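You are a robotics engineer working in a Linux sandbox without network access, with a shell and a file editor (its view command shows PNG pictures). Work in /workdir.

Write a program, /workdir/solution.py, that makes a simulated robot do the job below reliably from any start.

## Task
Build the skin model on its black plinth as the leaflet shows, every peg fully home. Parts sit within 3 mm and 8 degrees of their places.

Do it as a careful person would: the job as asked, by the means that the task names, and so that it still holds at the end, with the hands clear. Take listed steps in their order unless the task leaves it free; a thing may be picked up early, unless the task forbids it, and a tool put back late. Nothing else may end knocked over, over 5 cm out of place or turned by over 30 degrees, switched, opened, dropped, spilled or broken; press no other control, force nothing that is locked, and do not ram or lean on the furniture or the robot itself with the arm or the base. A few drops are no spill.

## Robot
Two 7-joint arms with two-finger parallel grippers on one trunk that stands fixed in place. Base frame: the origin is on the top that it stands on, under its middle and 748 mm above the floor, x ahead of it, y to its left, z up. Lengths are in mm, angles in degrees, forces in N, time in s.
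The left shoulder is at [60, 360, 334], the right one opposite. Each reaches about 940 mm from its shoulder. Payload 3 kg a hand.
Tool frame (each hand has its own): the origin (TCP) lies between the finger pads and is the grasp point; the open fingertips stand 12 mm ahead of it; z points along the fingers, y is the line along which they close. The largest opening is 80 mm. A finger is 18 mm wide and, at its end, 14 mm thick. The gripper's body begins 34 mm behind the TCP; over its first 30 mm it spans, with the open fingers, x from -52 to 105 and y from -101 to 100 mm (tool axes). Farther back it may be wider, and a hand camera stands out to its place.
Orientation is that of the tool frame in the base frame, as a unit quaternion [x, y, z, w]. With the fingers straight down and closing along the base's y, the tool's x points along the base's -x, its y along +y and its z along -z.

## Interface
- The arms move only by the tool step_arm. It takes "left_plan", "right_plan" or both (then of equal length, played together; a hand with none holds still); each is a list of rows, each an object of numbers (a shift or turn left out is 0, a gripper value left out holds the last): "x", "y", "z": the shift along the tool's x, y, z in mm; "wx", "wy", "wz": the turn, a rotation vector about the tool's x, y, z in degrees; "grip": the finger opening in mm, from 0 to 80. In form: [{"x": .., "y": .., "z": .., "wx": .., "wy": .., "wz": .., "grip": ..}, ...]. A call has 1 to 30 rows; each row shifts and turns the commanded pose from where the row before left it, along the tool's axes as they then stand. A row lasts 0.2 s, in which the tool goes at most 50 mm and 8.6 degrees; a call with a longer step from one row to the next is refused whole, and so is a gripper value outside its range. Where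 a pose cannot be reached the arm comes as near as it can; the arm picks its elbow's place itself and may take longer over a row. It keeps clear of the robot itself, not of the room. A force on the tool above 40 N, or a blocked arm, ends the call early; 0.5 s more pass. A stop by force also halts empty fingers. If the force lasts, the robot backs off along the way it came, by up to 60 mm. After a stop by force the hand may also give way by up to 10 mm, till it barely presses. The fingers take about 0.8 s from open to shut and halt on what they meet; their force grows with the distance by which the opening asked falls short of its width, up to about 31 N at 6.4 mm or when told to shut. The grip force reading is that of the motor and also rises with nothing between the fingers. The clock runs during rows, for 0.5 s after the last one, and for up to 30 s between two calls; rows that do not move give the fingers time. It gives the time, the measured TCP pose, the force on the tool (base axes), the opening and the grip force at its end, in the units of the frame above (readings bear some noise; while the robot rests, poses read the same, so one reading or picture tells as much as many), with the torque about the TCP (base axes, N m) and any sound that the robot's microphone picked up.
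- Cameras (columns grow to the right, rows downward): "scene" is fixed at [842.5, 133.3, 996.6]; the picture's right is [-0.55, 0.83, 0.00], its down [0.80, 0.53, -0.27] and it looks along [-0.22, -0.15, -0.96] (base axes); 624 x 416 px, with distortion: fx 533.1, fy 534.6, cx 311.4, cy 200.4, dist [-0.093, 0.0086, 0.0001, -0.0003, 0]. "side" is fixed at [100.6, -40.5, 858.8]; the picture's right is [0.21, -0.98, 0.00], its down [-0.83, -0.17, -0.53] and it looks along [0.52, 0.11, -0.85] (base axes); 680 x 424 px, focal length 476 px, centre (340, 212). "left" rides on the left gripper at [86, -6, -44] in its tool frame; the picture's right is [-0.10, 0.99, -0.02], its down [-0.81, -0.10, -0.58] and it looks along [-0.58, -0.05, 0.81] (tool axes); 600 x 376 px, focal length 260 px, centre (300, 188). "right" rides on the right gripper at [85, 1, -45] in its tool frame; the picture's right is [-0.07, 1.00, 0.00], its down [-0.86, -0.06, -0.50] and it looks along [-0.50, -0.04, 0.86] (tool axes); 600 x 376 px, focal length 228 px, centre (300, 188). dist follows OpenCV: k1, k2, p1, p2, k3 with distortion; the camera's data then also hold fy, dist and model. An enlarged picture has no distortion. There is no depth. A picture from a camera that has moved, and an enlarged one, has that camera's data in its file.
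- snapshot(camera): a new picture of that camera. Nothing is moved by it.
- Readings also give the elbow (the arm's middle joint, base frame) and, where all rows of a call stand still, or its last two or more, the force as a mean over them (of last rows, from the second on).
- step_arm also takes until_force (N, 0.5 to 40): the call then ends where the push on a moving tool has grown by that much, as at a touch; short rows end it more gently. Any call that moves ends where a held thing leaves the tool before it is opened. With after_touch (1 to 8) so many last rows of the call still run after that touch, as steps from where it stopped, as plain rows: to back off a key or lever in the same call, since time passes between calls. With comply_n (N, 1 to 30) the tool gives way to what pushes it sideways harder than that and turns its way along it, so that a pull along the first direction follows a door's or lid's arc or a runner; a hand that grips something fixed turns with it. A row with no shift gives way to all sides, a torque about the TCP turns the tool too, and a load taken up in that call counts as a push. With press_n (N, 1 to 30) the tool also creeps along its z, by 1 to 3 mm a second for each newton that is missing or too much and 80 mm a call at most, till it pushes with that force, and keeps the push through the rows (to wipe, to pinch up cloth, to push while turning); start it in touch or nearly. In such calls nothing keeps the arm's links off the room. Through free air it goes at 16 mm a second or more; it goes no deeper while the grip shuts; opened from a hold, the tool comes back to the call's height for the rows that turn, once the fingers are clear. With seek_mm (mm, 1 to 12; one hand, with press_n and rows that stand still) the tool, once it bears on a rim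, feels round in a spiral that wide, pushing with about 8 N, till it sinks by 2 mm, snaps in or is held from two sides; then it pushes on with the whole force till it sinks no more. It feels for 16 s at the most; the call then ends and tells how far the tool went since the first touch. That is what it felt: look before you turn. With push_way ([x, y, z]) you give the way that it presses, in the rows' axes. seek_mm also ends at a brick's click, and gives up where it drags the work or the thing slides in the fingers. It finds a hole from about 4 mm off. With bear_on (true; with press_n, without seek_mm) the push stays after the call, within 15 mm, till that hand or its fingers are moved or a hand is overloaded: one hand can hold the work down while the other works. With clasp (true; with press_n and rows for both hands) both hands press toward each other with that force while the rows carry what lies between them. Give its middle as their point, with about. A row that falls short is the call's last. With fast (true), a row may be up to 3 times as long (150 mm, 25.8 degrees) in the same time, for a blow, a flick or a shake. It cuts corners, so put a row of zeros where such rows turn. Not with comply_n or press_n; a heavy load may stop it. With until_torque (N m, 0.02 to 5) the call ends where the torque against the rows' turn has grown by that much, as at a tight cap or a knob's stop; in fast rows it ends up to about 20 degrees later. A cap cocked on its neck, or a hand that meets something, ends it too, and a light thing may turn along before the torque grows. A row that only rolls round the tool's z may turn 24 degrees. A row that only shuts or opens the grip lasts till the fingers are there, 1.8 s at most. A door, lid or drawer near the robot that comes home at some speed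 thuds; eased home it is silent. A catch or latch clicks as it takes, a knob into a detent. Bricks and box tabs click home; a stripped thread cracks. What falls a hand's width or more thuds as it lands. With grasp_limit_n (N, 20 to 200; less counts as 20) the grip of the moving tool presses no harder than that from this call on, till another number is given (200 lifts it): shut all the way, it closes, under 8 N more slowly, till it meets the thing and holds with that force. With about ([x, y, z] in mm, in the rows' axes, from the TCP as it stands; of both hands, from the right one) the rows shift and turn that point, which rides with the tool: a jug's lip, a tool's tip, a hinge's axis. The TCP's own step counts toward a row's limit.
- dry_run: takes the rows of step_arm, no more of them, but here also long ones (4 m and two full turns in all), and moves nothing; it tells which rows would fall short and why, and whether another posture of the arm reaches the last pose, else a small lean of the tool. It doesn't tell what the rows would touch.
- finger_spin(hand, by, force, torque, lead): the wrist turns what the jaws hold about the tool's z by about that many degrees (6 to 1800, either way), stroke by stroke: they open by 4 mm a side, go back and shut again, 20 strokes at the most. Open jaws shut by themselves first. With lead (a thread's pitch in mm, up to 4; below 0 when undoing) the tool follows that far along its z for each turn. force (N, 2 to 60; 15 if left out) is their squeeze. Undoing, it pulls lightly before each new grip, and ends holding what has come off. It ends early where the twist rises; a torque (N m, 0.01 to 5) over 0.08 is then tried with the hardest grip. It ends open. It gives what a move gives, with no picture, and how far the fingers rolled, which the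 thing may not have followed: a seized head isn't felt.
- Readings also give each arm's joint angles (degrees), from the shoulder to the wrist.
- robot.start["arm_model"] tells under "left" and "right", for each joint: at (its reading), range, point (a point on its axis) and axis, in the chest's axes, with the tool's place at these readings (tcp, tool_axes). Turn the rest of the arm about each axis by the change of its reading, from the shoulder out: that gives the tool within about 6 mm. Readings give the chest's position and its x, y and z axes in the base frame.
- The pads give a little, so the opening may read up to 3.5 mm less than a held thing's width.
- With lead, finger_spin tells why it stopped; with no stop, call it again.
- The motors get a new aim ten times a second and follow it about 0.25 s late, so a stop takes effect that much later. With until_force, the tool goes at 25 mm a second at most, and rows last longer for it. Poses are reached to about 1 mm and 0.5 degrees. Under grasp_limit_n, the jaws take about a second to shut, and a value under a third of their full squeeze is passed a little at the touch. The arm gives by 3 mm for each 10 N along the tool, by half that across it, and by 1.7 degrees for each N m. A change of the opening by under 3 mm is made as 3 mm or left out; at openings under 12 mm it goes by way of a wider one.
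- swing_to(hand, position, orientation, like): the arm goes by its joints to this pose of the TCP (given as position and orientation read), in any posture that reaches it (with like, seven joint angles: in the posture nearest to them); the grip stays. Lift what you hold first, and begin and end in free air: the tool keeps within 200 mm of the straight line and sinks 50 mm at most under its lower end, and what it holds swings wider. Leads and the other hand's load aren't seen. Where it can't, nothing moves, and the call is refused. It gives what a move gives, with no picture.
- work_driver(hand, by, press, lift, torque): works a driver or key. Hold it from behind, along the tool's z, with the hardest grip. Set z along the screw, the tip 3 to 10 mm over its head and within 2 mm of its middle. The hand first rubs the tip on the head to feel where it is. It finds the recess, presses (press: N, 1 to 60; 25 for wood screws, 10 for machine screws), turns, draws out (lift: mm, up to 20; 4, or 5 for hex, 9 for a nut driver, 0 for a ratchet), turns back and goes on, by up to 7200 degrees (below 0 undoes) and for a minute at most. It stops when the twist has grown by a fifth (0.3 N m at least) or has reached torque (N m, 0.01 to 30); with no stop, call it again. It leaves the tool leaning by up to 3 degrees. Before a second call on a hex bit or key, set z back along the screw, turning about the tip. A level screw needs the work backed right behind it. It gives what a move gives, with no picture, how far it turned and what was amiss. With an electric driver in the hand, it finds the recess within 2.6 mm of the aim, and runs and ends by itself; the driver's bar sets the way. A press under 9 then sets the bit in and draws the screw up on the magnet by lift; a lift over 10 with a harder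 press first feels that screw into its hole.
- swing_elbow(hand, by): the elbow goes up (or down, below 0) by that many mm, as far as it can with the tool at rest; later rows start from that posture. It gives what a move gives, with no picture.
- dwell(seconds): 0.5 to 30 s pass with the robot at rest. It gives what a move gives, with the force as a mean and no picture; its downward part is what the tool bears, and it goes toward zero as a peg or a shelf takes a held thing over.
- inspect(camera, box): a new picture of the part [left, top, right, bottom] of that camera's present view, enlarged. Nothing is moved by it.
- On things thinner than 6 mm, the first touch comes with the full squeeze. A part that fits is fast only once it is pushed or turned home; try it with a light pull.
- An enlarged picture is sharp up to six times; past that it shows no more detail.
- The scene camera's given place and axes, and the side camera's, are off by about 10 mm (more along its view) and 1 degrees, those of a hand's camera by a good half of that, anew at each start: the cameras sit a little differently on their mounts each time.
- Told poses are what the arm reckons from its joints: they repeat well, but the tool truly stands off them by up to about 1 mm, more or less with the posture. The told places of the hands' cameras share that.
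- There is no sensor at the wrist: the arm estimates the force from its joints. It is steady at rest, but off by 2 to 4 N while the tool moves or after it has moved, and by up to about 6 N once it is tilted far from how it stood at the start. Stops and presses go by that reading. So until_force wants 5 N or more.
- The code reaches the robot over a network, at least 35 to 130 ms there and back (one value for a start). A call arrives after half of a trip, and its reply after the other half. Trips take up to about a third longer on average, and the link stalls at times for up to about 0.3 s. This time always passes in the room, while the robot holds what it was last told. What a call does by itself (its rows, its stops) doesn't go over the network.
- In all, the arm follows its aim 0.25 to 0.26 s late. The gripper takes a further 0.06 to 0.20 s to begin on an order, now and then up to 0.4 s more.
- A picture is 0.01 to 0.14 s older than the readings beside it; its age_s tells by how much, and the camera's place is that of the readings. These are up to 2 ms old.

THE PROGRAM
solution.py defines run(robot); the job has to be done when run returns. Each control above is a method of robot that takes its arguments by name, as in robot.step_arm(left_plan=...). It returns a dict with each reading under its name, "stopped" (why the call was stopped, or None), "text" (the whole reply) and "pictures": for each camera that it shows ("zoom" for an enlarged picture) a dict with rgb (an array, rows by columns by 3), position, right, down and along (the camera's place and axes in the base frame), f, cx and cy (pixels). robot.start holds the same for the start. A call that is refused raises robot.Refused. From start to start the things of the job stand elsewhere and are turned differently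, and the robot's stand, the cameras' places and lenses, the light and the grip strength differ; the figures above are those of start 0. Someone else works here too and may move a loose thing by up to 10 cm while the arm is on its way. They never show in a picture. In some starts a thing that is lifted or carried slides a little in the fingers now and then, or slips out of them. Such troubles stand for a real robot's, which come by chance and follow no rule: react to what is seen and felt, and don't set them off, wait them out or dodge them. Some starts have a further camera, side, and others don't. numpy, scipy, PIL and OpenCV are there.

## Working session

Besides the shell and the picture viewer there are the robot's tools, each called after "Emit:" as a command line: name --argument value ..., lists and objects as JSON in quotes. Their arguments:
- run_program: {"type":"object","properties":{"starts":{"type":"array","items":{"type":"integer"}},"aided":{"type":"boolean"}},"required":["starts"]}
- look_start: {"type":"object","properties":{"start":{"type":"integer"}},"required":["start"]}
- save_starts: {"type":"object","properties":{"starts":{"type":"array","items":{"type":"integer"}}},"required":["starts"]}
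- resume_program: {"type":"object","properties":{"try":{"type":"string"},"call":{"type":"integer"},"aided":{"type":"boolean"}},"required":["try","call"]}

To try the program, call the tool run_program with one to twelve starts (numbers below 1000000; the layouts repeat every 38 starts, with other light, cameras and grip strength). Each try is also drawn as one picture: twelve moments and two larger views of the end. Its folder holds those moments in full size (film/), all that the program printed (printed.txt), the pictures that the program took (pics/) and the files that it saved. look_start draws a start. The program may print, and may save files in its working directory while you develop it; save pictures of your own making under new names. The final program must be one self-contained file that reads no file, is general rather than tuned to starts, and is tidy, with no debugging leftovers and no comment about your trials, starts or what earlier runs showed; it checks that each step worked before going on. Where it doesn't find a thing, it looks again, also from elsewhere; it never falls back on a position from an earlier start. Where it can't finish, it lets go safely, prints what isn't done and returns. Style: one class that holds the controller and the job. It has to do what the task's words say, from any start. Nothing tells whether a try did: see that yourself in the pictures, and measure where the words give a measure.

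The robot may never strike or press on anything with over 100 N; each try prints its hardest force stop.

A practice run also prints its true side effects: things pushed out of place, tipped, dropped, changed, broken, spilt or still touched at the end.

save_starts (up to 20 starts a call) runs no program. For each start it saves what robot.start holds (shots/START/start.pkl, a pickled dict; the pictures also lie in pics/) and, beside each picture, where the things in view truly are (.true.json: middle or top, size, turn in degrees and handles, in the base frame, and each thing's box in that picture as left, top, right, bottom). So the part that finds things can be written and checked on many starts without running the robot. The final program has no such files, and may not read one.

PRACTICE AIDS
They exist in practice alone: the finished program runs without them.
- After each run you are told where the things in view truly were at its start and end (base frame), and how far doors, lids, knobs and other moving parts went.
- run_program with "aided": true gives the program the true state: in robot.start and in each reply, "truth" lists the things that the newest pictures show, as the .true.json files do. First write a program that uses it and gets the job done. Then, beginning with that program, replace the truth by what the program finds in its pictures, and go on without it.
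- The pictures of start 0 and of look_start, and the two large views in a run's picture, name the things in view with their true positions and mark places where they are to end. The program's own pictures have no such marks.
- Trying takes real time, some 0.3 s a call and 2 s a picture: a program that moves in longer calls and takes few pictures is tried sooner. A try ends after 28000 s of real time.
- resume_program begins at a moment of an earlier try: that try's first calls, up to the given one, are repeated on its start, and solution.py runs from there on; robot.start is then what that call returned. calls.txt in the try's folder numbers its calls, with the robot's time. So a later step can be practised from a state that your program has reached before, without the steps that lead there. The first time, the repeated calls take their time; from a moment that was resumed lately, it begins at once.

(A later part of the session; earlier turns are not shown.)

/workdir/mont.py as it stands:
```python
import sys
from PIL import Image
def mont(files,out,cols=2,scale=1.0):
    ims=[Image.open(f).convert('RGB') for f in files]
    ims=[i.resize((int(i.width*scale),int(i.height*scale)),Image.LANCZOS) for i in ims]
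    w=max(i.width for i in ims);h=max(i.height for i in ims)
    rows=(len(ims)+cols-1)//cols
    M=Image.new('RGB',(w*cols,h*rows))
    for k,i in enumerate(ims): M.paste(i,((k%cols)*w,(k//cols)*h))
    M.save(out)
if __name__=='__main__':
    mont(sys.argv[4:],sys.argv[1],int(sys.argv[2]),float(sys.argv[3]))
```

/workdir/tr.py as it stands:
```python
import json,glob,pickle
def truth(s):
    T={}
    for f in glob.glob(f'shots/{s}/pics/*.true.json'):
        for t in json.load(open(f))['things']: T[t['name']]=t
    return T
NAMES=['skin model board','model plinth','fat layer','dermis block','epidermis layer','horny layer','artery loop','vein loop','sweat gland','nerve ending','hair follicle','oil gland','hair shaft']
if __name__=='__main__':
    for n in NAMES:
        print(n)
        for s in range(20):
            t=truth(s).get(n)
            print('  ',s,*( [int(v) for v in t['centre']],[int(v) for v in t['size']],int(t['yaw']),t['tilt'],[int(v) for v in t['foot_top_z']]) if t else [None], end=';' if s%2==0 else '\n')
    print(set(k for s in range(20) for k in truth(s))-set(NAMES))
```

View /workdir/v/a.png

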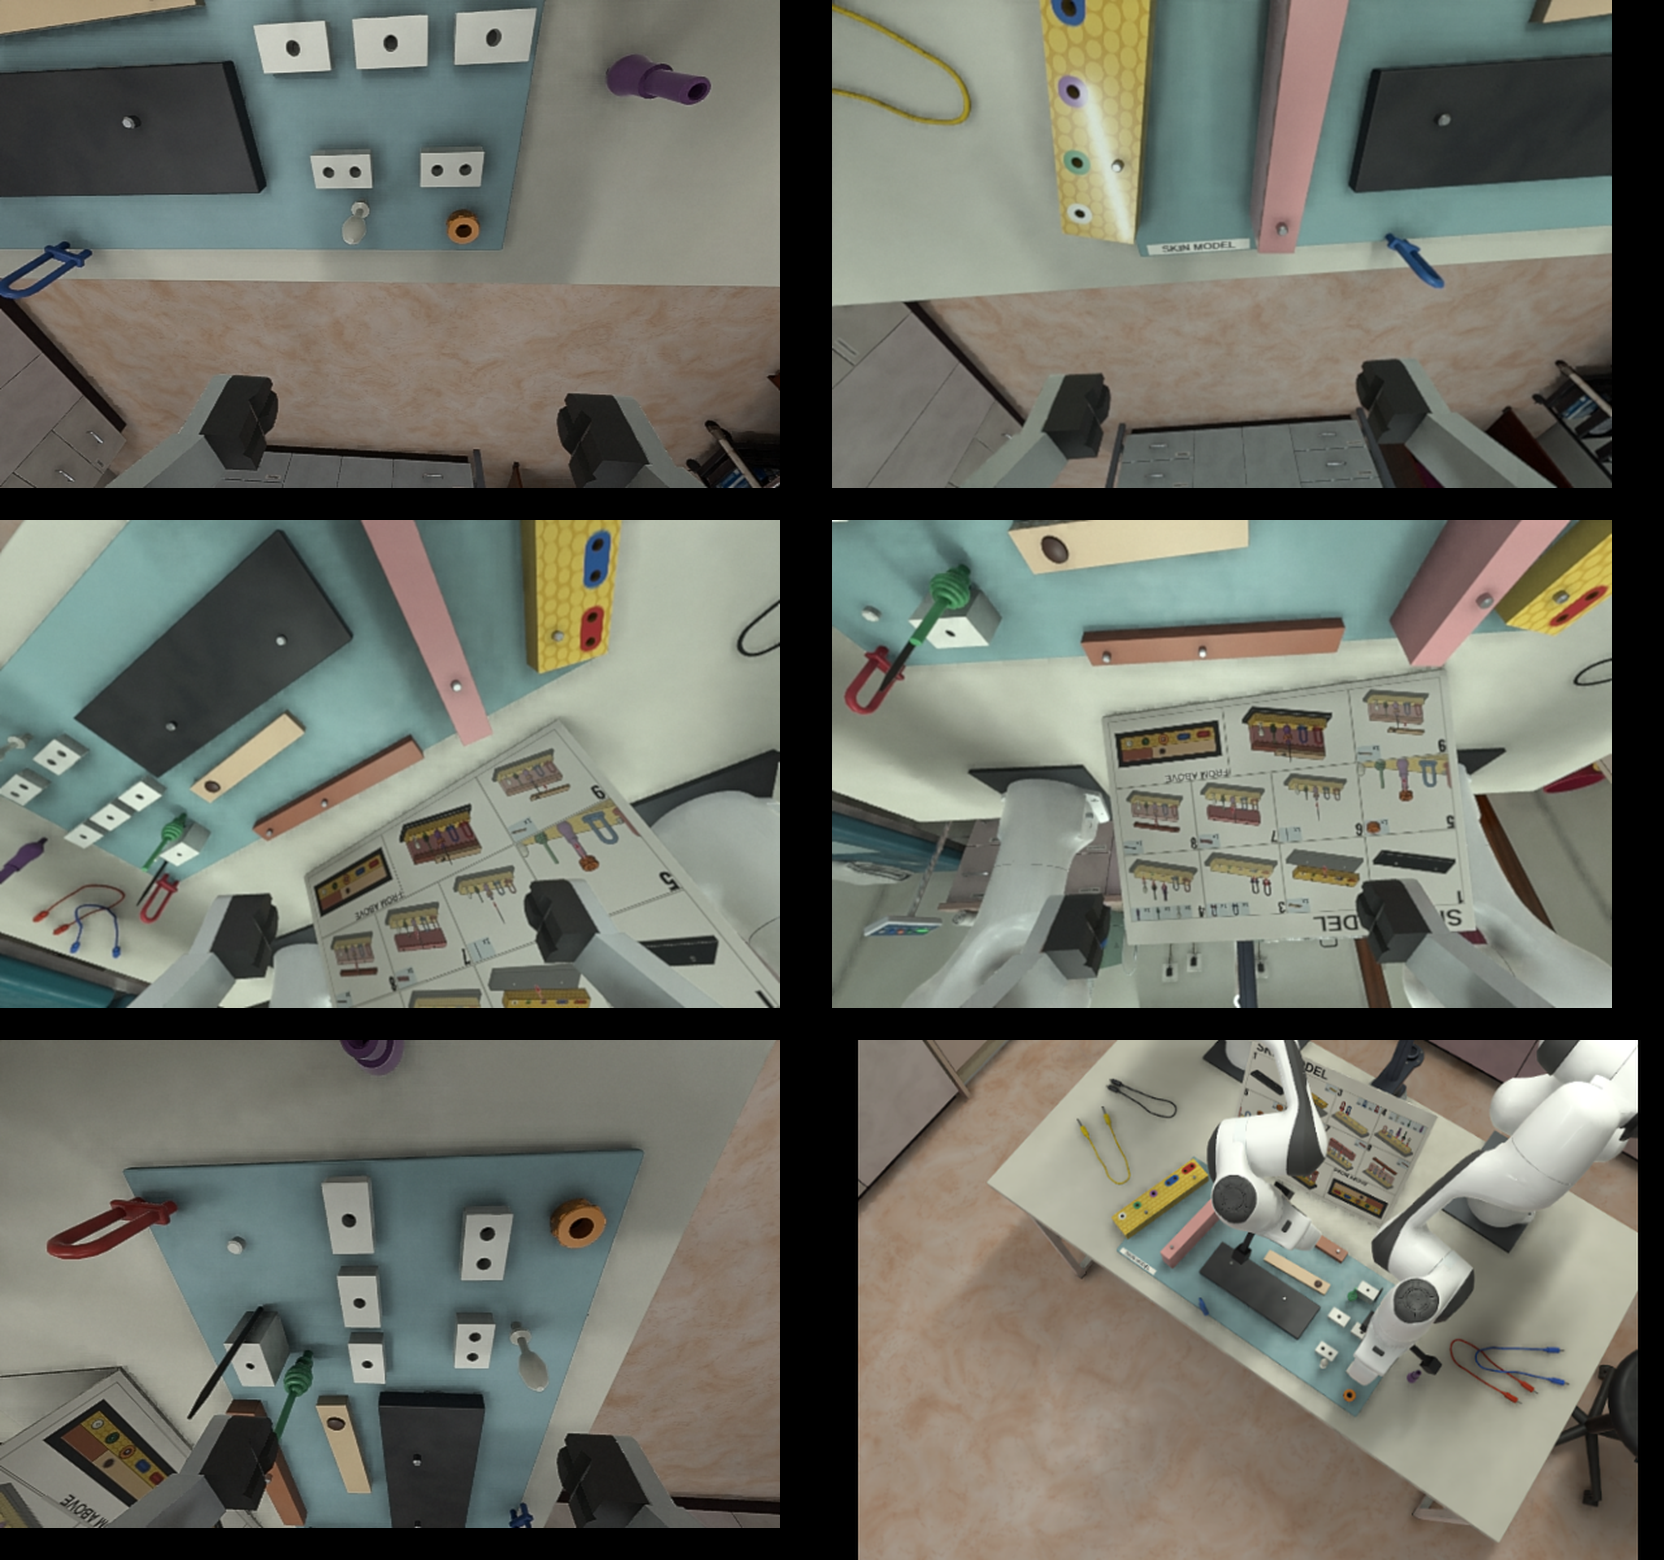

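```bash
cd /workdir
cat > dev.py <<'E'
import numpy as np, time, os, pickle, sys, cv2
from scipy.spatial.transform import Rotation as Rot
def down(yaw,pitch=0,roll=0):
    return Rot.from_euler('z',yaw,degrees=True).as_matrix()@np.diag([-1.,1,-1])@Rot.from_euler('y',pitch,degrees=True).as_matrix()@Rot.from_euler('x',roll,degrees=True).as_matrix()
class C:
    def __init__(s,r):
        s.r=r; s.st=dict(r.start); s.log=[]; s.T={}; s.verbose=False
        s.upd(r.start); s.cam={}
        for h in ('left','right'):
            p=r.start['pictures'].get(h) or r.snapshot(camera=h)['pictures'][h]
            t,R=s.pose(h); s.cam[h]=(R.T@(p['position']-t),R.T@np.array([p['right'],p['down'],p['along']]).T)
    def upd(s,r):
        s.st.update(r)
        for t in r.get('truth',[]) or []: s.T[t['name']]=t
    def pose(s,h): return np.array(s.st[h+'_position']),Rot.from_quat(s.st[h+'_orientation']).as_matrix()
    def go(s,h,p,R=None,grip=None,v=40,w=8,**k):
        p0,R0=s.pose(h); p=np.array(p,float)
        if R is None: R=R0
        rv=Rot.from_matrix(R0.T@R).as_rotvec()
        n=max(1,int(np.ceil(max(np.linalg.norm(p-p0)/v,np.degrees(np.linalg.norm(rv))/w))))
        rows=[]
        for i in range(n):
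            Ri=R0@Rot.from_rotvec(rv*i/n).as_matrix()
            d=Ri.T@(p-p0)/n; ww=np.degrees(rv)/n
            rows.append(dict(zip(('x','y','z','wx','wy','wz'),map(float,[*d,*ww]))))
            if grip is not None: rows[-1]['grip']=grip
        for i in range(0,n,30):
            r=s.r.step_arm(**{h+'_plan':rows[i:i+30]},**k); s.upd(r)
            if r['stopped']: break
        p1,R1=s.pose(h)
        if s.verbose or r['stopped'] or np.linalg.norm(p1-p)>3: print(h,n,'at',p1,'err',np.round(p1-p,2),np.round(np.degrees(Rot.from_matrix(R.T@R1).as_rotvec()),2),r['stopped'],'t',r['time'],r[h+'_ft_force'],r[h+'_torque'])
        return r
    def rows(s,h,rows,**k):
        r=s.r.step_arm(**{h+'_plan':rows},**k); s.upd(r); return r
    def grip(s,h,g,**k):
        r=s.rows(h,[{'grip':g}],**k); return r[h+'_finger_gap']
    def shot(s,cam,box=None,tag=''):
        r=s.r.snapshot(camera=cam) if box is None else s.r.inspect(camera=cam,box=[int(b) for b in box])
        for t in r.get('truth',[]) or []: s.T[t['name']]=t
        p=dict(r['pictures'][cam if box is None else 'zoom']); p['cam']=cam; p['tag']=tag; p['box']=box
        p['st']={k:v for k,v in s.st.items() if k.startswith(('left_','right_','chest'))}; p['truth']=dict(s.T)
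        s.log.append(p); return p
    def campose(s,h):
        t,R=s.pose(h); ct,cR=s.cam[h]; return t+R@ct,R@cR
    def zoom(s,cam,P,half,tag=''):
        p=s.r.start['pictures'][cam] if cam in s.r.start['pictures'] else [l for l in s.log if l['cam']==cam and l['box'] is None][0]
        t,R=s.campose(cam) if cam in s.cam else (p['position'],np.array([p['right'],p['down'],p['along']]).T)
        q=R.T@(np.array(P)-t); u=p['f']*q[0]/q[2]+p['cx']; v=p['f']*q[1]/q[2]+p['cy']
        H,W=p['rgb'].shape[:2]; hh=min(max(p['f']*half/q[2],H/12),H/2); hw=hh*W/H
        u=np.clip(u,hw,W-hw); v=np.clip(v,hh,H-hh)
        return s.shot(cam,[u-hw,v-hh,u+hw,v+hh],tag)
    def lookpose(s,h,P,dist,yaw,pitch=0,roll=0):
        R=down(yaw,pitch,roll); ct,cR=s.cam[h]
        return np.array(P)-dist*(R@cR[:,2])-R@ct,R
    def look(s,h,P,dist,yaw,pitch=0,roll=0):
        p,R=s.lookpose(h,P,dist,yaw,pitch,roll); return s.go(h,p,R)
    def save(s): pickle.dump(s.log,open('log.pkl','wb'))
E
cat > solution.py <<'E'
import sys; sys.path.insert(0,'/workdir')
from dev import *
def run(robot):
    c=C(robot)
    P=np.array(c.T['model plinth']['centre'])
    c.go('right',[450,-480,300],down(0))
    c.go('left',[450,480,300],down(0))
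    c.shot('scene'); c.shot('side')
    for h,sg in (('left',1),('right',-1)):
        Q=P+[-20,sg*120,0]
        for yaw,pitch,roll,d in [(0,30,0,280),(0,0,0,330),(0,30,22,300),(0,30,-22,300),(-45,10,0,300),(-90,0,0,300),(-90,35,0,260),(-135,15,0,320),(-175,10,0,320),(-175,35,0,300),(-90,20,0,400),(45,20,0,300),(80,30,0,300),(0,30,0,280)]:
            c.look(h,Q,d,yaw*sg,pitch,roll); c.shot(h,tag='cal'); c.zoom(h,Q,90,tag='calz')
        c.go(h,[450,480*sg,300],down(0))
    c.go('left',[550,200,200],down(0))
    for d in [0,0,.2,.2,.2,.2,.2,-.2,-.2,-.2,-.2,-.2,1,1,-1,-1,5,-5,0]:
        r=c.rows('left',[{'x':d,'y':d}]); print(d,r['left_position'],r['left_orientation'],r['left_ft_force'],r['chest position'])
    c.save()
E
```

```text
(no output)
```

Emit:
run_program --starts '[16]' --aided true

```text
start 16: the program ran to its end; ended at 96 s after 110 calls; force stops 0; side effects: none; picture: runs/004_start16/film.png
truly, at the start (base frame, mm): fat layer middle [537.0, -274.0, 18.0], turned -14.0 degrees; dermis block middle [534.0, -152.0, 34.0], turned -4.0 degrees; epidermis layer middle [404.0, 35.0, 12.0], turned -89.0 degrees; horny layer middle [494.0, 87.0, 8.0], turned 95.0 degrees; artery loop middle [396.0, 348.0, 35.0], turned -7.0 degrees; vein loop middle [687.0, -27.0, 35.0], turned 64.0 degrees; sweat gland middle [473.0, 220.0, 42.0], turned 90.0 degrees; nerve ending middle [634.0, 256.0, 29.0], turned 46.0 degrees; hair follicle middle [542.0, 425.0, 31.0], turned 64.0 degrees; oil gland middle [652.0, 338.0, 7.0], turned -8.0 degrees; hair shaft middle [444.0, 266.0, 47.0], turned -59.0 degrees; model plinth middle [579.0, 44.0, 13.0], turned 91.0 degrees; skin model board middle [539.0, 43.0, 14.0], turned 91.0 degrees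; red lead middle [424.0, 528.0, -5.0]; blue lead middle [379.0, 578.0, -3.0]; red plug middle [446.0, 624.0, -2.0], turned -4.0 degrees
truly, at the end (base frame, mm): fat layer middle [537.0, -274.0, 18.0], turned -14.0 degrees; dermis block middle [534.0, -152.0, 34.0], turned -4.0 degrees; epidermis layer middle [404.0, 35.0, 12.0], turned -89.0 degrees; horny layer middle [494.0, 87.0, 8.0], turned 95.0 degrees; artery loop middle [396.0, 348.0, 35.0], turned -7.0 degrees; vein loop middle [687.0, -27.0, 35.0], turned 64.0 degrees; sweat gland middle [473.0, 220.0, 42.0], turned 90.0 degrees; nerve ending middle [634.0, 256.0, 29.0], turned 46.0 degrees; hair follicle middle [542.0, 425.0, 31.0], turned 64.0 degrees; oil gland middle [652.0, 338.0, 7.0], turned -8.0 degrees; hair shaft middle [444.0, 266.0, 47.0], turned -59.0 degrees; model plinth middle [579.0, 44.0, 13.0], turned 91.0 degrees; skin model board middle [539.0, 43.0, 14.0], turned 91.0 degrees; yellow plug middle [438.0, -537.0, -2.0], turned 177.0 degrees; yellow lead middle [518.0, -448.0, -5.0]; yellow plug middle [499.0, -561.0, -2.0], turned 167.0 degrees
right 11 at [587.7 -82.4 215.1] err [ 3.06 -1.46  1.46] [-0.31 -0.34  0.27] None t 45.1 [-1.9, -0.5, 2.8] [0.04, -0.34, -0.24]
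0 [551.9, 200.0, 200.6] [-0.002, 1.0, -0.001, 0.001] [-0.9, -0.6, -0.4] [-0.2, 0.1, 334.2]
0 [551.9, 200.1, 200.7] [-0.002, 1.0, -0.001, 0.001] [-0.7, -0.7, -0.5] [-0.2, 0.1, 334.2]
0.2 [551.9, 200.1, 200.6] [-0.002, 1.0, -0.001, 0.001] [-0.8, -0.7, -0.5] [-0.2, 0.1, 334.2]
0.2 [551.4, 201.1, 200.5] [-0.002, 1.0, -0.001, 0.001] [-0.2, -1.0, -0.5] [-0.2, 0.1, 334.2]
0.2 [551.4, 201.0, 200.5] [-0.002, 1.0, -0.001, 0.001] [-0.2, -1.1, -0.5] [-0.2, 0.1, 334.2]
0.2 [551.4, 201.0, 200.5] [-0.002, 1.0, -0.001, 0.001] [-0.2, -1.0, -0.7] [-0.2, 0.1, 334.2]
0.2 [549.9, 201.3, 200.5] [-0.002, 1.0, -0.001, 0.001] [0.5, -1.6, -0.9] [-0.2, 0.1, 334.2]
-0.2 [549.9, 201.3, 200.5] [-0.002, 1.0, -0.001, 0.001] [0.5, -1.5, -0.7] [-0.2, 0.1, 334.2]
-0.2 [550.8, 200.3, 200.6] [-0.002, 1.0, -0.001, 0.001] [-0.3, -2.2, -0.4] [-0.2, 0.1, 334.2]
-0.2 [550.8, 200.3, 200.6] [-0.002, 1.0, -0.001, 0.001] [-0.2, -2.2, -0.4] [-0.2, 0.1, 334.2]
-0.2 [550.8, 200.3, 200.6] [-0.002, 1.0, -0.001, 0.001] [-0.2, -2.3, -0.5] [-0.2, 0.1, 334.2]
-0.2 [551.5, 200.3, 200.4] [-0.002, 1.0, -0.001, 0.001] [-0.5, -0.9, -0.7] [-0.2, 0.1, 334.2]
1 [550.7, 201.1, 200.6] [-0.002, 1.0, -0.001, 0.001] [0.0, -1.5, -1.1] [-0.2, 0.1, 334.2]
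1 [550.2, 202.3, 200.3] [-0.002, 1.0, -0.001, 0.001] [0.2, -2.5, -0.5] [-0.2, 0.1, 334.2]
-1 [550.4, 201.3, 200.3] [-0.002, 1.0, -0.001, 0.001] [0.0, -2.3, 0.1] [-0.2, 0.1, 334.2]
-1 [551.3, 200.2, 200.8] [-0.002, 1.0, -0.001, 0.001] [0.4, -1.8, -0.8] [-0.2, 0.1, 334.2]
5 [546.4, 205.1, 200.5] [-0.002, 1.0, -0.001, 0.001] [1.6, -2.6, -1.3] [-0.2, 0.1, 334.2]
-5 [551.1, 200.1, 200.7] [-0.002, 1.0, -0.001, 0.0] [-0.5, 1.0, -0.1] [-0.2, 0.1, 334.2]
0 [551.2, 200.3, 200.8] [-0.002, 1.0, -0.001, 0.001] [-0.5, 1.1, -0.2] [-0.2, 0.1, 334.2]
```

```bash
cd /workdir && cat > ba.py <<'E'
import numpy as np, cv2, pickle, time
from scipy.spatial.transform import Rotation as Rot
from scipy.optimize import least_squares
def told(p): return np.array(p['position'],float),Rot.from_matrix(np.array([p['right'],p['down'],p['along']]).T).as_matrix()
def norm(p,uv):
    uv=np.array(uv,float).reshape(-1,2)
    K=np.array([[p['f'],0,p['cx']-.5],[0,p.get('fy',p['f']),p['cy']-.5],[0,0,1]])
    q=cv2.undistortPoints(uv.reshape(-1,1,2),K,np.array(p.get('dist',np.zeros(5)),float)).reshape(-1,2)
    return np.c_[q,np.ones(len(q))]
def pose(p,X):
    t,R=told(p); x=X.get(p['cam'],np.zeros(6))
    if 'dx' in p: x=x[:6]+p['dx']
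    return t+R@x[:3],R@Rot.from_rotvec(x[3:6]/200).as_matrix()
def tri(t1,d1,t2,d2):
    n=np.cross(d1,d2); nn=(n*n).sum(-1); b=t2-t1
    s1=(np.cross(b,d2)*n).sum(-1)/nn; s2=(np.cross(b,d1)*n).sum(-1)/nn
    return (t1+d1*s1[:,None]+t2+d2*s2[:,None])/2,(b*n).sum(-1)/np.sqrt(nn),s1,s2
def matches(L):
    sift=cv2.SIFT_create(1500,contrastThreshold=0.015,enable_precise_upscale=True)
    F=[]
    for p in L:
        k,d=sift.detectAndCompute(cv2.cvtColor(p['rgb'],cv2.COLOR_RGB2GRAY),None)
        F.append((norm(p,[q.pt for q in k]),np.sqrt(d/d.sum(1,keepdims=True))))
    M=[]; bf=cv2.BFMatcher()
    for i in range(len(L)):
        for j in range(i):
            ti,Ri=told(L[i]); tj,Rj=told(L[j])
            if np.linalg.norm(ti-tj)<30: continue
            m=[a for a,b in bf.knnMatch(F[i][1],F[j][1],k=2) if a.distance<.8*b.distance]
            if len(m)<3: continue
            a=F[i][0][[q.queryIdx for q in m]]; b=F[j][0][[q.trainIdx for q in m]]
            P,e,s1,s2=tri(ti,a@Ri.T,tj,b@Rj.T)
            ok=(abs(e)<25)&(s1>150)&(s2>150)&(P[:,2]>-60)&(P[:,2]<260)&(P[:,0]>150)
            if ok.sum(): M.append((i,j,a[ok],b[ok]))
    return M
def solve(L,M,cams,free=0,focal=False):
    I=np.concatenate([[i]*len(a) for i,j,a,b in M]); J=np.concatenate([[j]*len(a) for i,j,a,b in M])
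    A=np.vstack([m[2] for m in M]); B=np.vstack([m[3] for m in M])
    T0=np.array([told(p)[0] for p in L]); R0=np.array([told(p)[1] for p in L]); ci=np.array([cams.index(p['cam']) for p in L]); f=np.array([p['f'] for p in L])
    keys=[tuple(np.round(t,0)) for t in T0]; uk=sorted(set(keys)); pi=np.array([uk.index(k) for k in keys])
    n=7*len(cams)
    def res(x):
        X=x[:n].reshape(-1,7); D=X[ci,:6]
        if free: D=D+x[n:].reshape(-1,6)[pi]
        T=T0+np.einsum('nij,nj->ni',R0,D[:,:3]); R=R0@Rot.from_rotvec(D[:,3:]/200).as_matrix()
        if focal: R=R*np.c_[np.ones((len(L),2)),1+X[ci,6]/200][:,None,:]
        P,e,s1,s2=tri(T[I],np.einsum('nij,nj->ni',R[I],A),T[J],np.einsum('nij,nj->ni',R[J],B))
        return np.r_[e/np.hypot(s1/f[I],s2/f[J]),x[:n]/50,x[n:]*free]
    x=np.zeros(n+(6*len(uk) if free else 0))
    for sc in (5,1,.5):
        x=least_squares(res,x,loss='cauchy',f_scale=sc,max_nfev=15).x
    r=res(x)[:len(I)]
    print('n',len(r),'inl',(abs(r)<2).sum(),'med',np.median(abs(r[abs(r)<3])))
    X={c:x[7*k:7*k+7] for k,c in enumerate(cams)}
    if free:
        D=x[n:].reshape(-1,6); print('pose dev rms',D.std(0))
        for p,k in zip(L,pi): p['dx']=D[k]
    return X
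if __name__=='__main__':
    np.set_printoptions(precision=2,suppress=True)
    L=pickle.load(open('runs/004_start16/log.pkl','rb'))
    for h in ('left','right'):
        for tags in (['cal'],['calz'],['cal','calz']):
            l=[p for p in L if p['cam']==h and p['tag'] in tags]
            t=time.time(); M=matches(l); print(h,tags,solve(l,M,[h]),solve(l,M,[h],focal=True),time.time()-t)
        print(solve(l,M,[h],free=1))
E
python3 ba.py
```

```text
n 3233 inl 2670 med 0.20115826658156152
n 3233 inl 2671 med 0.2015754035267471
left ['cal'] {'left': array([-4.99, -0.67,  3.37, -1.17, -2.27,  0.91,  0.  ])} {'left': array([-5.  , -0.54,  3.34, -1.09, -2.28,  0.92, -0.58])} 0.8402833938598633
n 1757 inl 1119 med 0.4288587948810315
n 1757 inl 1121 med 0.41814872594463315
left ['calz'] {'left': array([-5.1 ,  0.34,  4.36, -0.46, -2.21,  1.43,  0.  ])} {'left': array([-5.11,  0.33,  4.45, -0.46, -2.17,  1.32,  1.47])} 0.614478588104248
n 7649 inl 5805 med 0.2516250432328668
n 7649 inl 5809 med 0.25062913025697886
left ['cal', 'calz'] {'left': array([-4.99, -0.23,  3.83, -0.86, -2.27,  1.09,  0.  ])} {'left': array([-5.  , -0.11,  3.73, -0.79, -2.29,  1.09, -0.93])} 1.5825629234313965
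n 7649 inl 5832 med 0.2247423689502791
pose dev rms [0.42 2.18 0.19 1.46 0.26 0.37]
{'left': array([-4.56, -0.54,  5.25, -0.92, -2.49,  1.49, -0.  ])}
n 7290 inl 6343 med 0.17511879119817608
n 7290 inl 6343 med 0.17388285299732234
right ['cal'] {'right': array([-3.32, -2.71, -3.71,  0.63, -0.83,  1.38,  0.  ])} {'right': array([-3.33, -2.75, -3.65,  0.61, -0.82,  1.35,  0.22])} 1.6905231475830078
n 799 inl 415 med 0.7792917236944672
n 799 inl 417 med 0.7593853470968838
right ['calz'] {'right': array([-3.79, -3.91, -6.62, -0.06, -0.56,  1.03,  0.  ])} {'right': array([-3.79, -3.98, -6.97, -0.06, -0.6 ,  1.04, -2.45])} 0.5254790782928467
n 9356 inl 7580 med 0.2063657759316203
n 9356 inl 7581 med 0.20508428420703897
right ['cal', 'calz'] {'right': array([-3.35, -2.75, -3.54,  0.63, -0.81,  1.38,  0.  ])} {'right': array([-3.37, -2.8 , -3.48,  0.59, -0.8 ,  1.35,  0.27])} 2.4708876609802246
n 9356 inl 7591 med 0.14157011306973172
pose dev rms [1.51 0.17 0.32 0.15 1.01 0.41]
{'right': array([-3.02, -2.75, -3.45,  0.74, -1.  ,  1.9 ,  0.  ])}
```

```bash
cd /workdir && cat > solution.py <<'E'
import sys; sys.path.insert(0,'/workdir')
from dev import *
def run(robot):
    c=C(robot)
    c.go('right',[450,-480,300],down(0))
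    c.shot('scene')
    P=lambda n: np.array(c.T[n]['centre'])
    h='left'
    # low side views
    for n,yaw,d,pitch,half in [('hair follicle',-90,170,-35,45),('oil gland',-90,170,-20,20),('nerve ending',-130,190,-20,35),('artery loop',-70,170,-30,42),('sweat gland',-115,260,-30,48),('hair shaft',-110,240,-30,55),('vein loop',-45,200,-20,42),('vein loop',-170,170,-30,42),('nerve ending',-178,170,-30,35),('oil gland',-178,160,-30,20)]:
        p,R=c.lookpose(h,P(n),d,yaw,pitch); q=c.pose(h)[0]
        c.go(h,[q[0],q[1],170]); c.go(h,[p[0],p[1],170],R); c.go(h,p,R); print(n,p); c.zoom(h,P(n),half,tag=n)
    q=c.pose(h)[0]; c.go(h,[q[0],q[1],250])
    # look at the other gripper
    c.go('right',[560,-100,250],down(0))
    c.look(h,[560,-100,310],330,-90,-54)
    c.zoom(h,[560,-100,330],150,tag='grip0')
    c.grip('right',20)
    c.zoom(h,[560,-100,270],40,tag='grip1')
    c.go('right',[560,-100,250],down(90))
    c.zoom(h,[560,-100,330],150,tag='grip2')
    c.zoom(h,[560,-100,270],40,tag='grip3')
    c.save()
E
```

```text
(no output)
```

Emit:
run_program --starts '[16]' --aided true

```text
start 16: the program ran to its end; ended at 60 s after 51 calls; force stops 0; side effects: none; picture: runs/005_start16/film.png
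truly, at the start (base frame, mm): fat layer middle [537.0, -274.0, 18.0], turned -14.0 degrees; dermis block middle [534.0, -152.0, 34.0], turned -4.0 degrees; epidermis layer middle [404.0, 35.0, 12.0], turned -89.0 degrees; horny layer middle [494.0, 87.0, 8.0], turned 95.0 degrees; artery loop middle [396.0, 348.0, 35.0], turned -7.0 degrees; vein loop middle [687.0, -27.0, 35.0], turned 64.0 degrees; sweat gland middle [473.0, 220.0, 42.0], turned 90.0 degrees; nerve ending middle [634.0, 256.0, 29.0], turned 46.0 degrees; hair follicle middle [542.0, 425.0, 31.0], turned 64.0 degrees; oil gland middle [652.0, 338.0, 7.0], turned -8.0 degrees; hair shaft middle [444.0, 266.0, 47.0], turned -59.0 degrees; model plinth middle [579.0, 44.0, 13.0], turned 91.0 degrees; skin model board middle [539.0, 43.0, 14.0], turned 91.0 degrees; red lead middle [424.0, 528.0, -5.0]; blue lead middle [379.0, 578.0, -3.0]; red plug middle [446.0, 624.0, -2.0], turned -4.0 degrees
truly, at the end (base frame, mm): fat layer middle [537.0, -274.0, 18.0], turned -14.0 degrees; dermis block middle [534.0, -152.0, 34.0], turned -4.0 degrees; epidermis layer middle [404.0, 35.0, 12.0], turned -89.0 degrees; horny layer middle [494.0, 87.0, 8.0], turned 95.0 degrees; artery loop middle [396.0, 348.0, 35.0], turned -7.0 degrees; vein loop middle [687.0, -27.0, 35.0], turned 64.0 degrees; sweat gland middle [473.0, 220.0, 42.0], turned 90.0 degrees; nerve ending middle [634.0, 256.0, 29.0], turned 46.0 degrees; hair follicle middle [542.0, 425.0, 31.0], turned 64.0 degrees; oil gland middle [652.0, 338.0, 7.0], turned -8.0 degrees; hair shaft middle [444.0, 266.0, 47.0], turned -59.0 degrees; model plinth middle [579.0, 44.0, 13.0], turned 91.0 degrees; skin model board middle [539.0, 43.0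, 14.0], turned 91.0 degrees; skin model leaflet middle [221.0, -37.0, 124.0], turned 99.0 degrees; yellow lead middle [518.0, -448.0, -5.0]
hair follicle [548.308      485.95119812 108.16373222]
oil gland [658.308      376.90289292  97.3097727 ]
nerve ending [675.06134514 293.17995636 131.28298732]
artery loop [383.46054611 400.89522456 117.18234786]
sweat gland [540.49412448 336.52702936 164.76221656]
hair shaft [493.81758401 371.65815139 160.74446796]
vein loop [648.33441986  23.23384708 143.26959463]
left 16 at [719.2 -13.4 170. ] err [-22.07  10.44   0.  ] [-12.51   1.76 -26.27] None t 38.1 [-0.1, 1.0, -0.8] [-0.08, 0.17, -0.07]
left 4 at [718.9 -12.9 169. ] err [-22.37  10.94  51.82] [-12.26   1.68 -25.84] None t 38.9 [0.9, -0.8, -1.0] [0.16, 0.22, -0.15]
vein loop [741.26908057 -23.83620795 117.18234786]
nerve ending [688.18125235 251.58020602 111.18234786]
oil gland [697.26049876 333.89306679  84.67347356]
right 10 at [ 562.5 -101.6  251.2] err [ 2.5 -1.6  1.2] [ 0.   -0.34  0.  ] None t 51.4 [-0.1, -0.5, 0.1] [0.1, 0.11, -0.04]
```

```bash
cd /workdir && python3 mont.py v/a.png 3 1 $(ls runs/005_start16/pics/*zoom.png)
```

```text
(no output)
```

View /workdir/v/a.png

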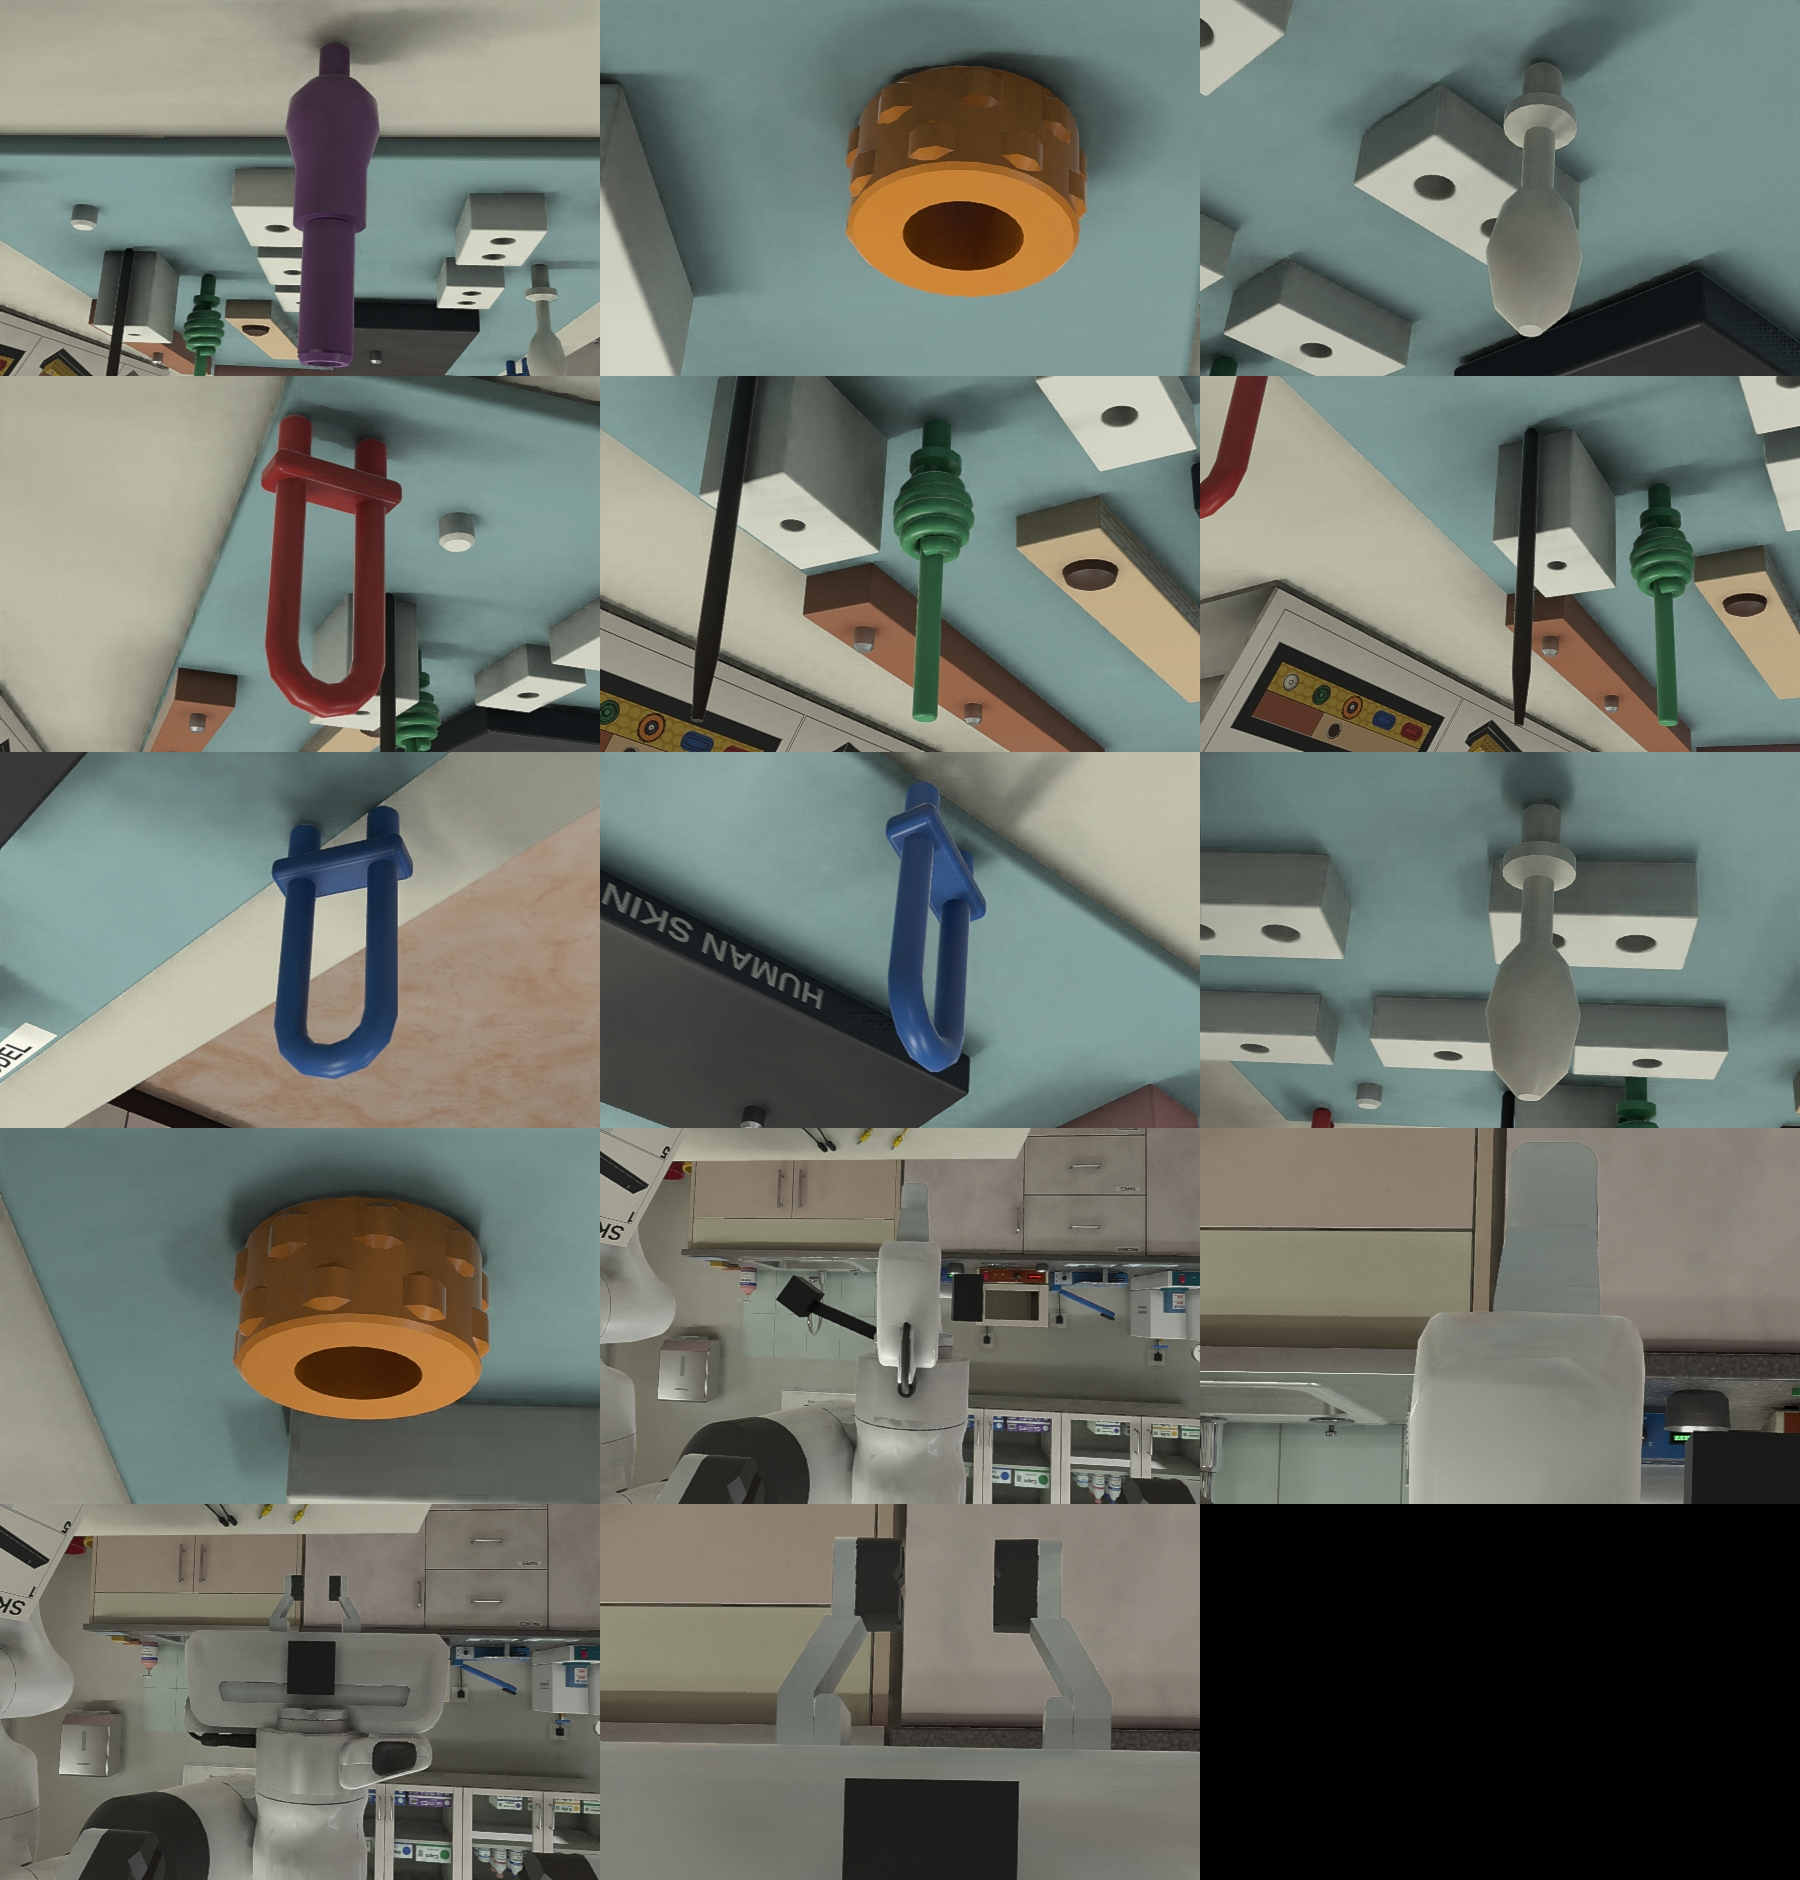

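```bash
cd /workdir && cat > rect.py <<'E'
from ba import *
from PIL import Image
X16={'left':np.array([-4.99,-0.23,3.83,-0.86,-2.27,1.09]),'right':np.array([-3.35,-2.75,-3.54,0.63,-0.81,1.38])}
def proj(p,X,P):
    t,R=pose(p,X); q=(np.array(P)-t)@R
    return np.stack([p['f']*q[...,0]/q[...,2]+p['cx']-.5,p['f']*q[...,1]/q[...,2]+p['cy']-.5],-1)
def rect(p,X,O,U,V,ur,vr,k=8,step=5,gain=1.3):
    u=np.arange(ur[0],ur[1],1/k); v=np.arange(vr[1],vr[0],-1/k)
    P=np.array(O)+u[None,:,None]*np.array(U)+v[:,None,None]*np.array(V)
    m=proj(p,X,P).astype(np.float32)
    im=cv2.remap(p['rgb'],m[...,0],m[...,1],cv2.INTER_CUBIC); im=np.clip(im*gain,0,255).astype(np.uint8); g=im.copy()
    for a in range(int(np.ceil(ur[0]/step))*step,int(ur[1]),step):
        x=int(round((a-ur[0])*k)); cv2.line(g,(x,0),(x,im.shape[0]),(255,255,0) if a%(2*step)==0 else (0,255,255),1)
    for a in range(int(np.ceil(vr[0]/step))*step,int(vr[1]),step):
        y=int(round((vr[1]-a)*k)); cv2.line(g,(0,y),(im.shape[1],y),(255,255,0) if a%(2*step)==0 else (0,255,255),1)
    im=cv2.addWeighted(im,.7,g,.3,0)
    for a in range(int(np.ceil(ur[0]/step/2))*step*2,int(ur[1]),2*step): cv2.putText(im,str(a),(int((a-ur[0])*k)-8,12),0,.4,(255,0,0),1)
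    for a in range(int(np.ceil(vr[0]/step/2))*step*2,int(vr[1]),2*step): cv2.putText(im,str(a),(0,int((vr[1]-a)*k)+4),0,.4,(255,0,0),1)
    return im
if __name__=='__main__':
    L=pickle.load(open('runs/005_start16/log.pkl','rb'))
    ims=[]
    for i in (1,9,5,6,4,10):
        p=L[i]; T=p['truth'][p['tag']]; O=np.array([*T['centre'][:2],T['foot_top_z'][0]])
        d=O-pose(p,X16)[0]; U=np.cross(d,[0,0,1]); U/=np.linalg.norm(U)
        if 'loop' in p['tag']: U=np.array([np.cos(np.radians(T['yaw'])),np.sin(np.radians(T['yaw'])),0])
        print(p['tag'],d)
        ims.append(rect(p,X16,O,U,[0,0,1],(-19,19),(-6,100)))
    Image.fromarray(np.hstack(ims)).save('v/a.png')
    ims=[]
    for i,ax in ((11,0),(13,1),(14,1)):
        p=L[i]; O=np.array(p['st']['right_position']); R=Rot.from_quat(p['st']['right_orientation']).as_matrix()
        ims.append(rect(p,X16,O,R[:,ax],-R[:,2],(-130,130),(-20,220),2,20) if i<14 else rect(p,X16,O,R[:,ax],-R[:,2],(-45,45),(-15,45),8,5))
        print((pose(p,X16)[0]-O)@R)
    Image.fromarray(np.hstack(ims)).save('v/b.png')
E
python3 rect.py
```

```text
hair follicle [  -4.69418872 -154.05279188 -100.49391738]
nerve ending [-148.23835264    1.17243529 -102.95937918]
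sweat gland [-106.46336065 -202.29831193 -157.72105486]
hair shaft [ -82.23253034 -194.80711758 -153.52166336]
artery loop [  45.85490211 -141.71196883 -109.33146967]
oil gland [-139.74123784   -0.21783953  -77.62366836]
[-14.09925814 327.06746521 -75.36292494]
[-326.00377821  -14.81107482  -75.42059256]
[-326.00403735  -14.81089859  -75.42059695]
```

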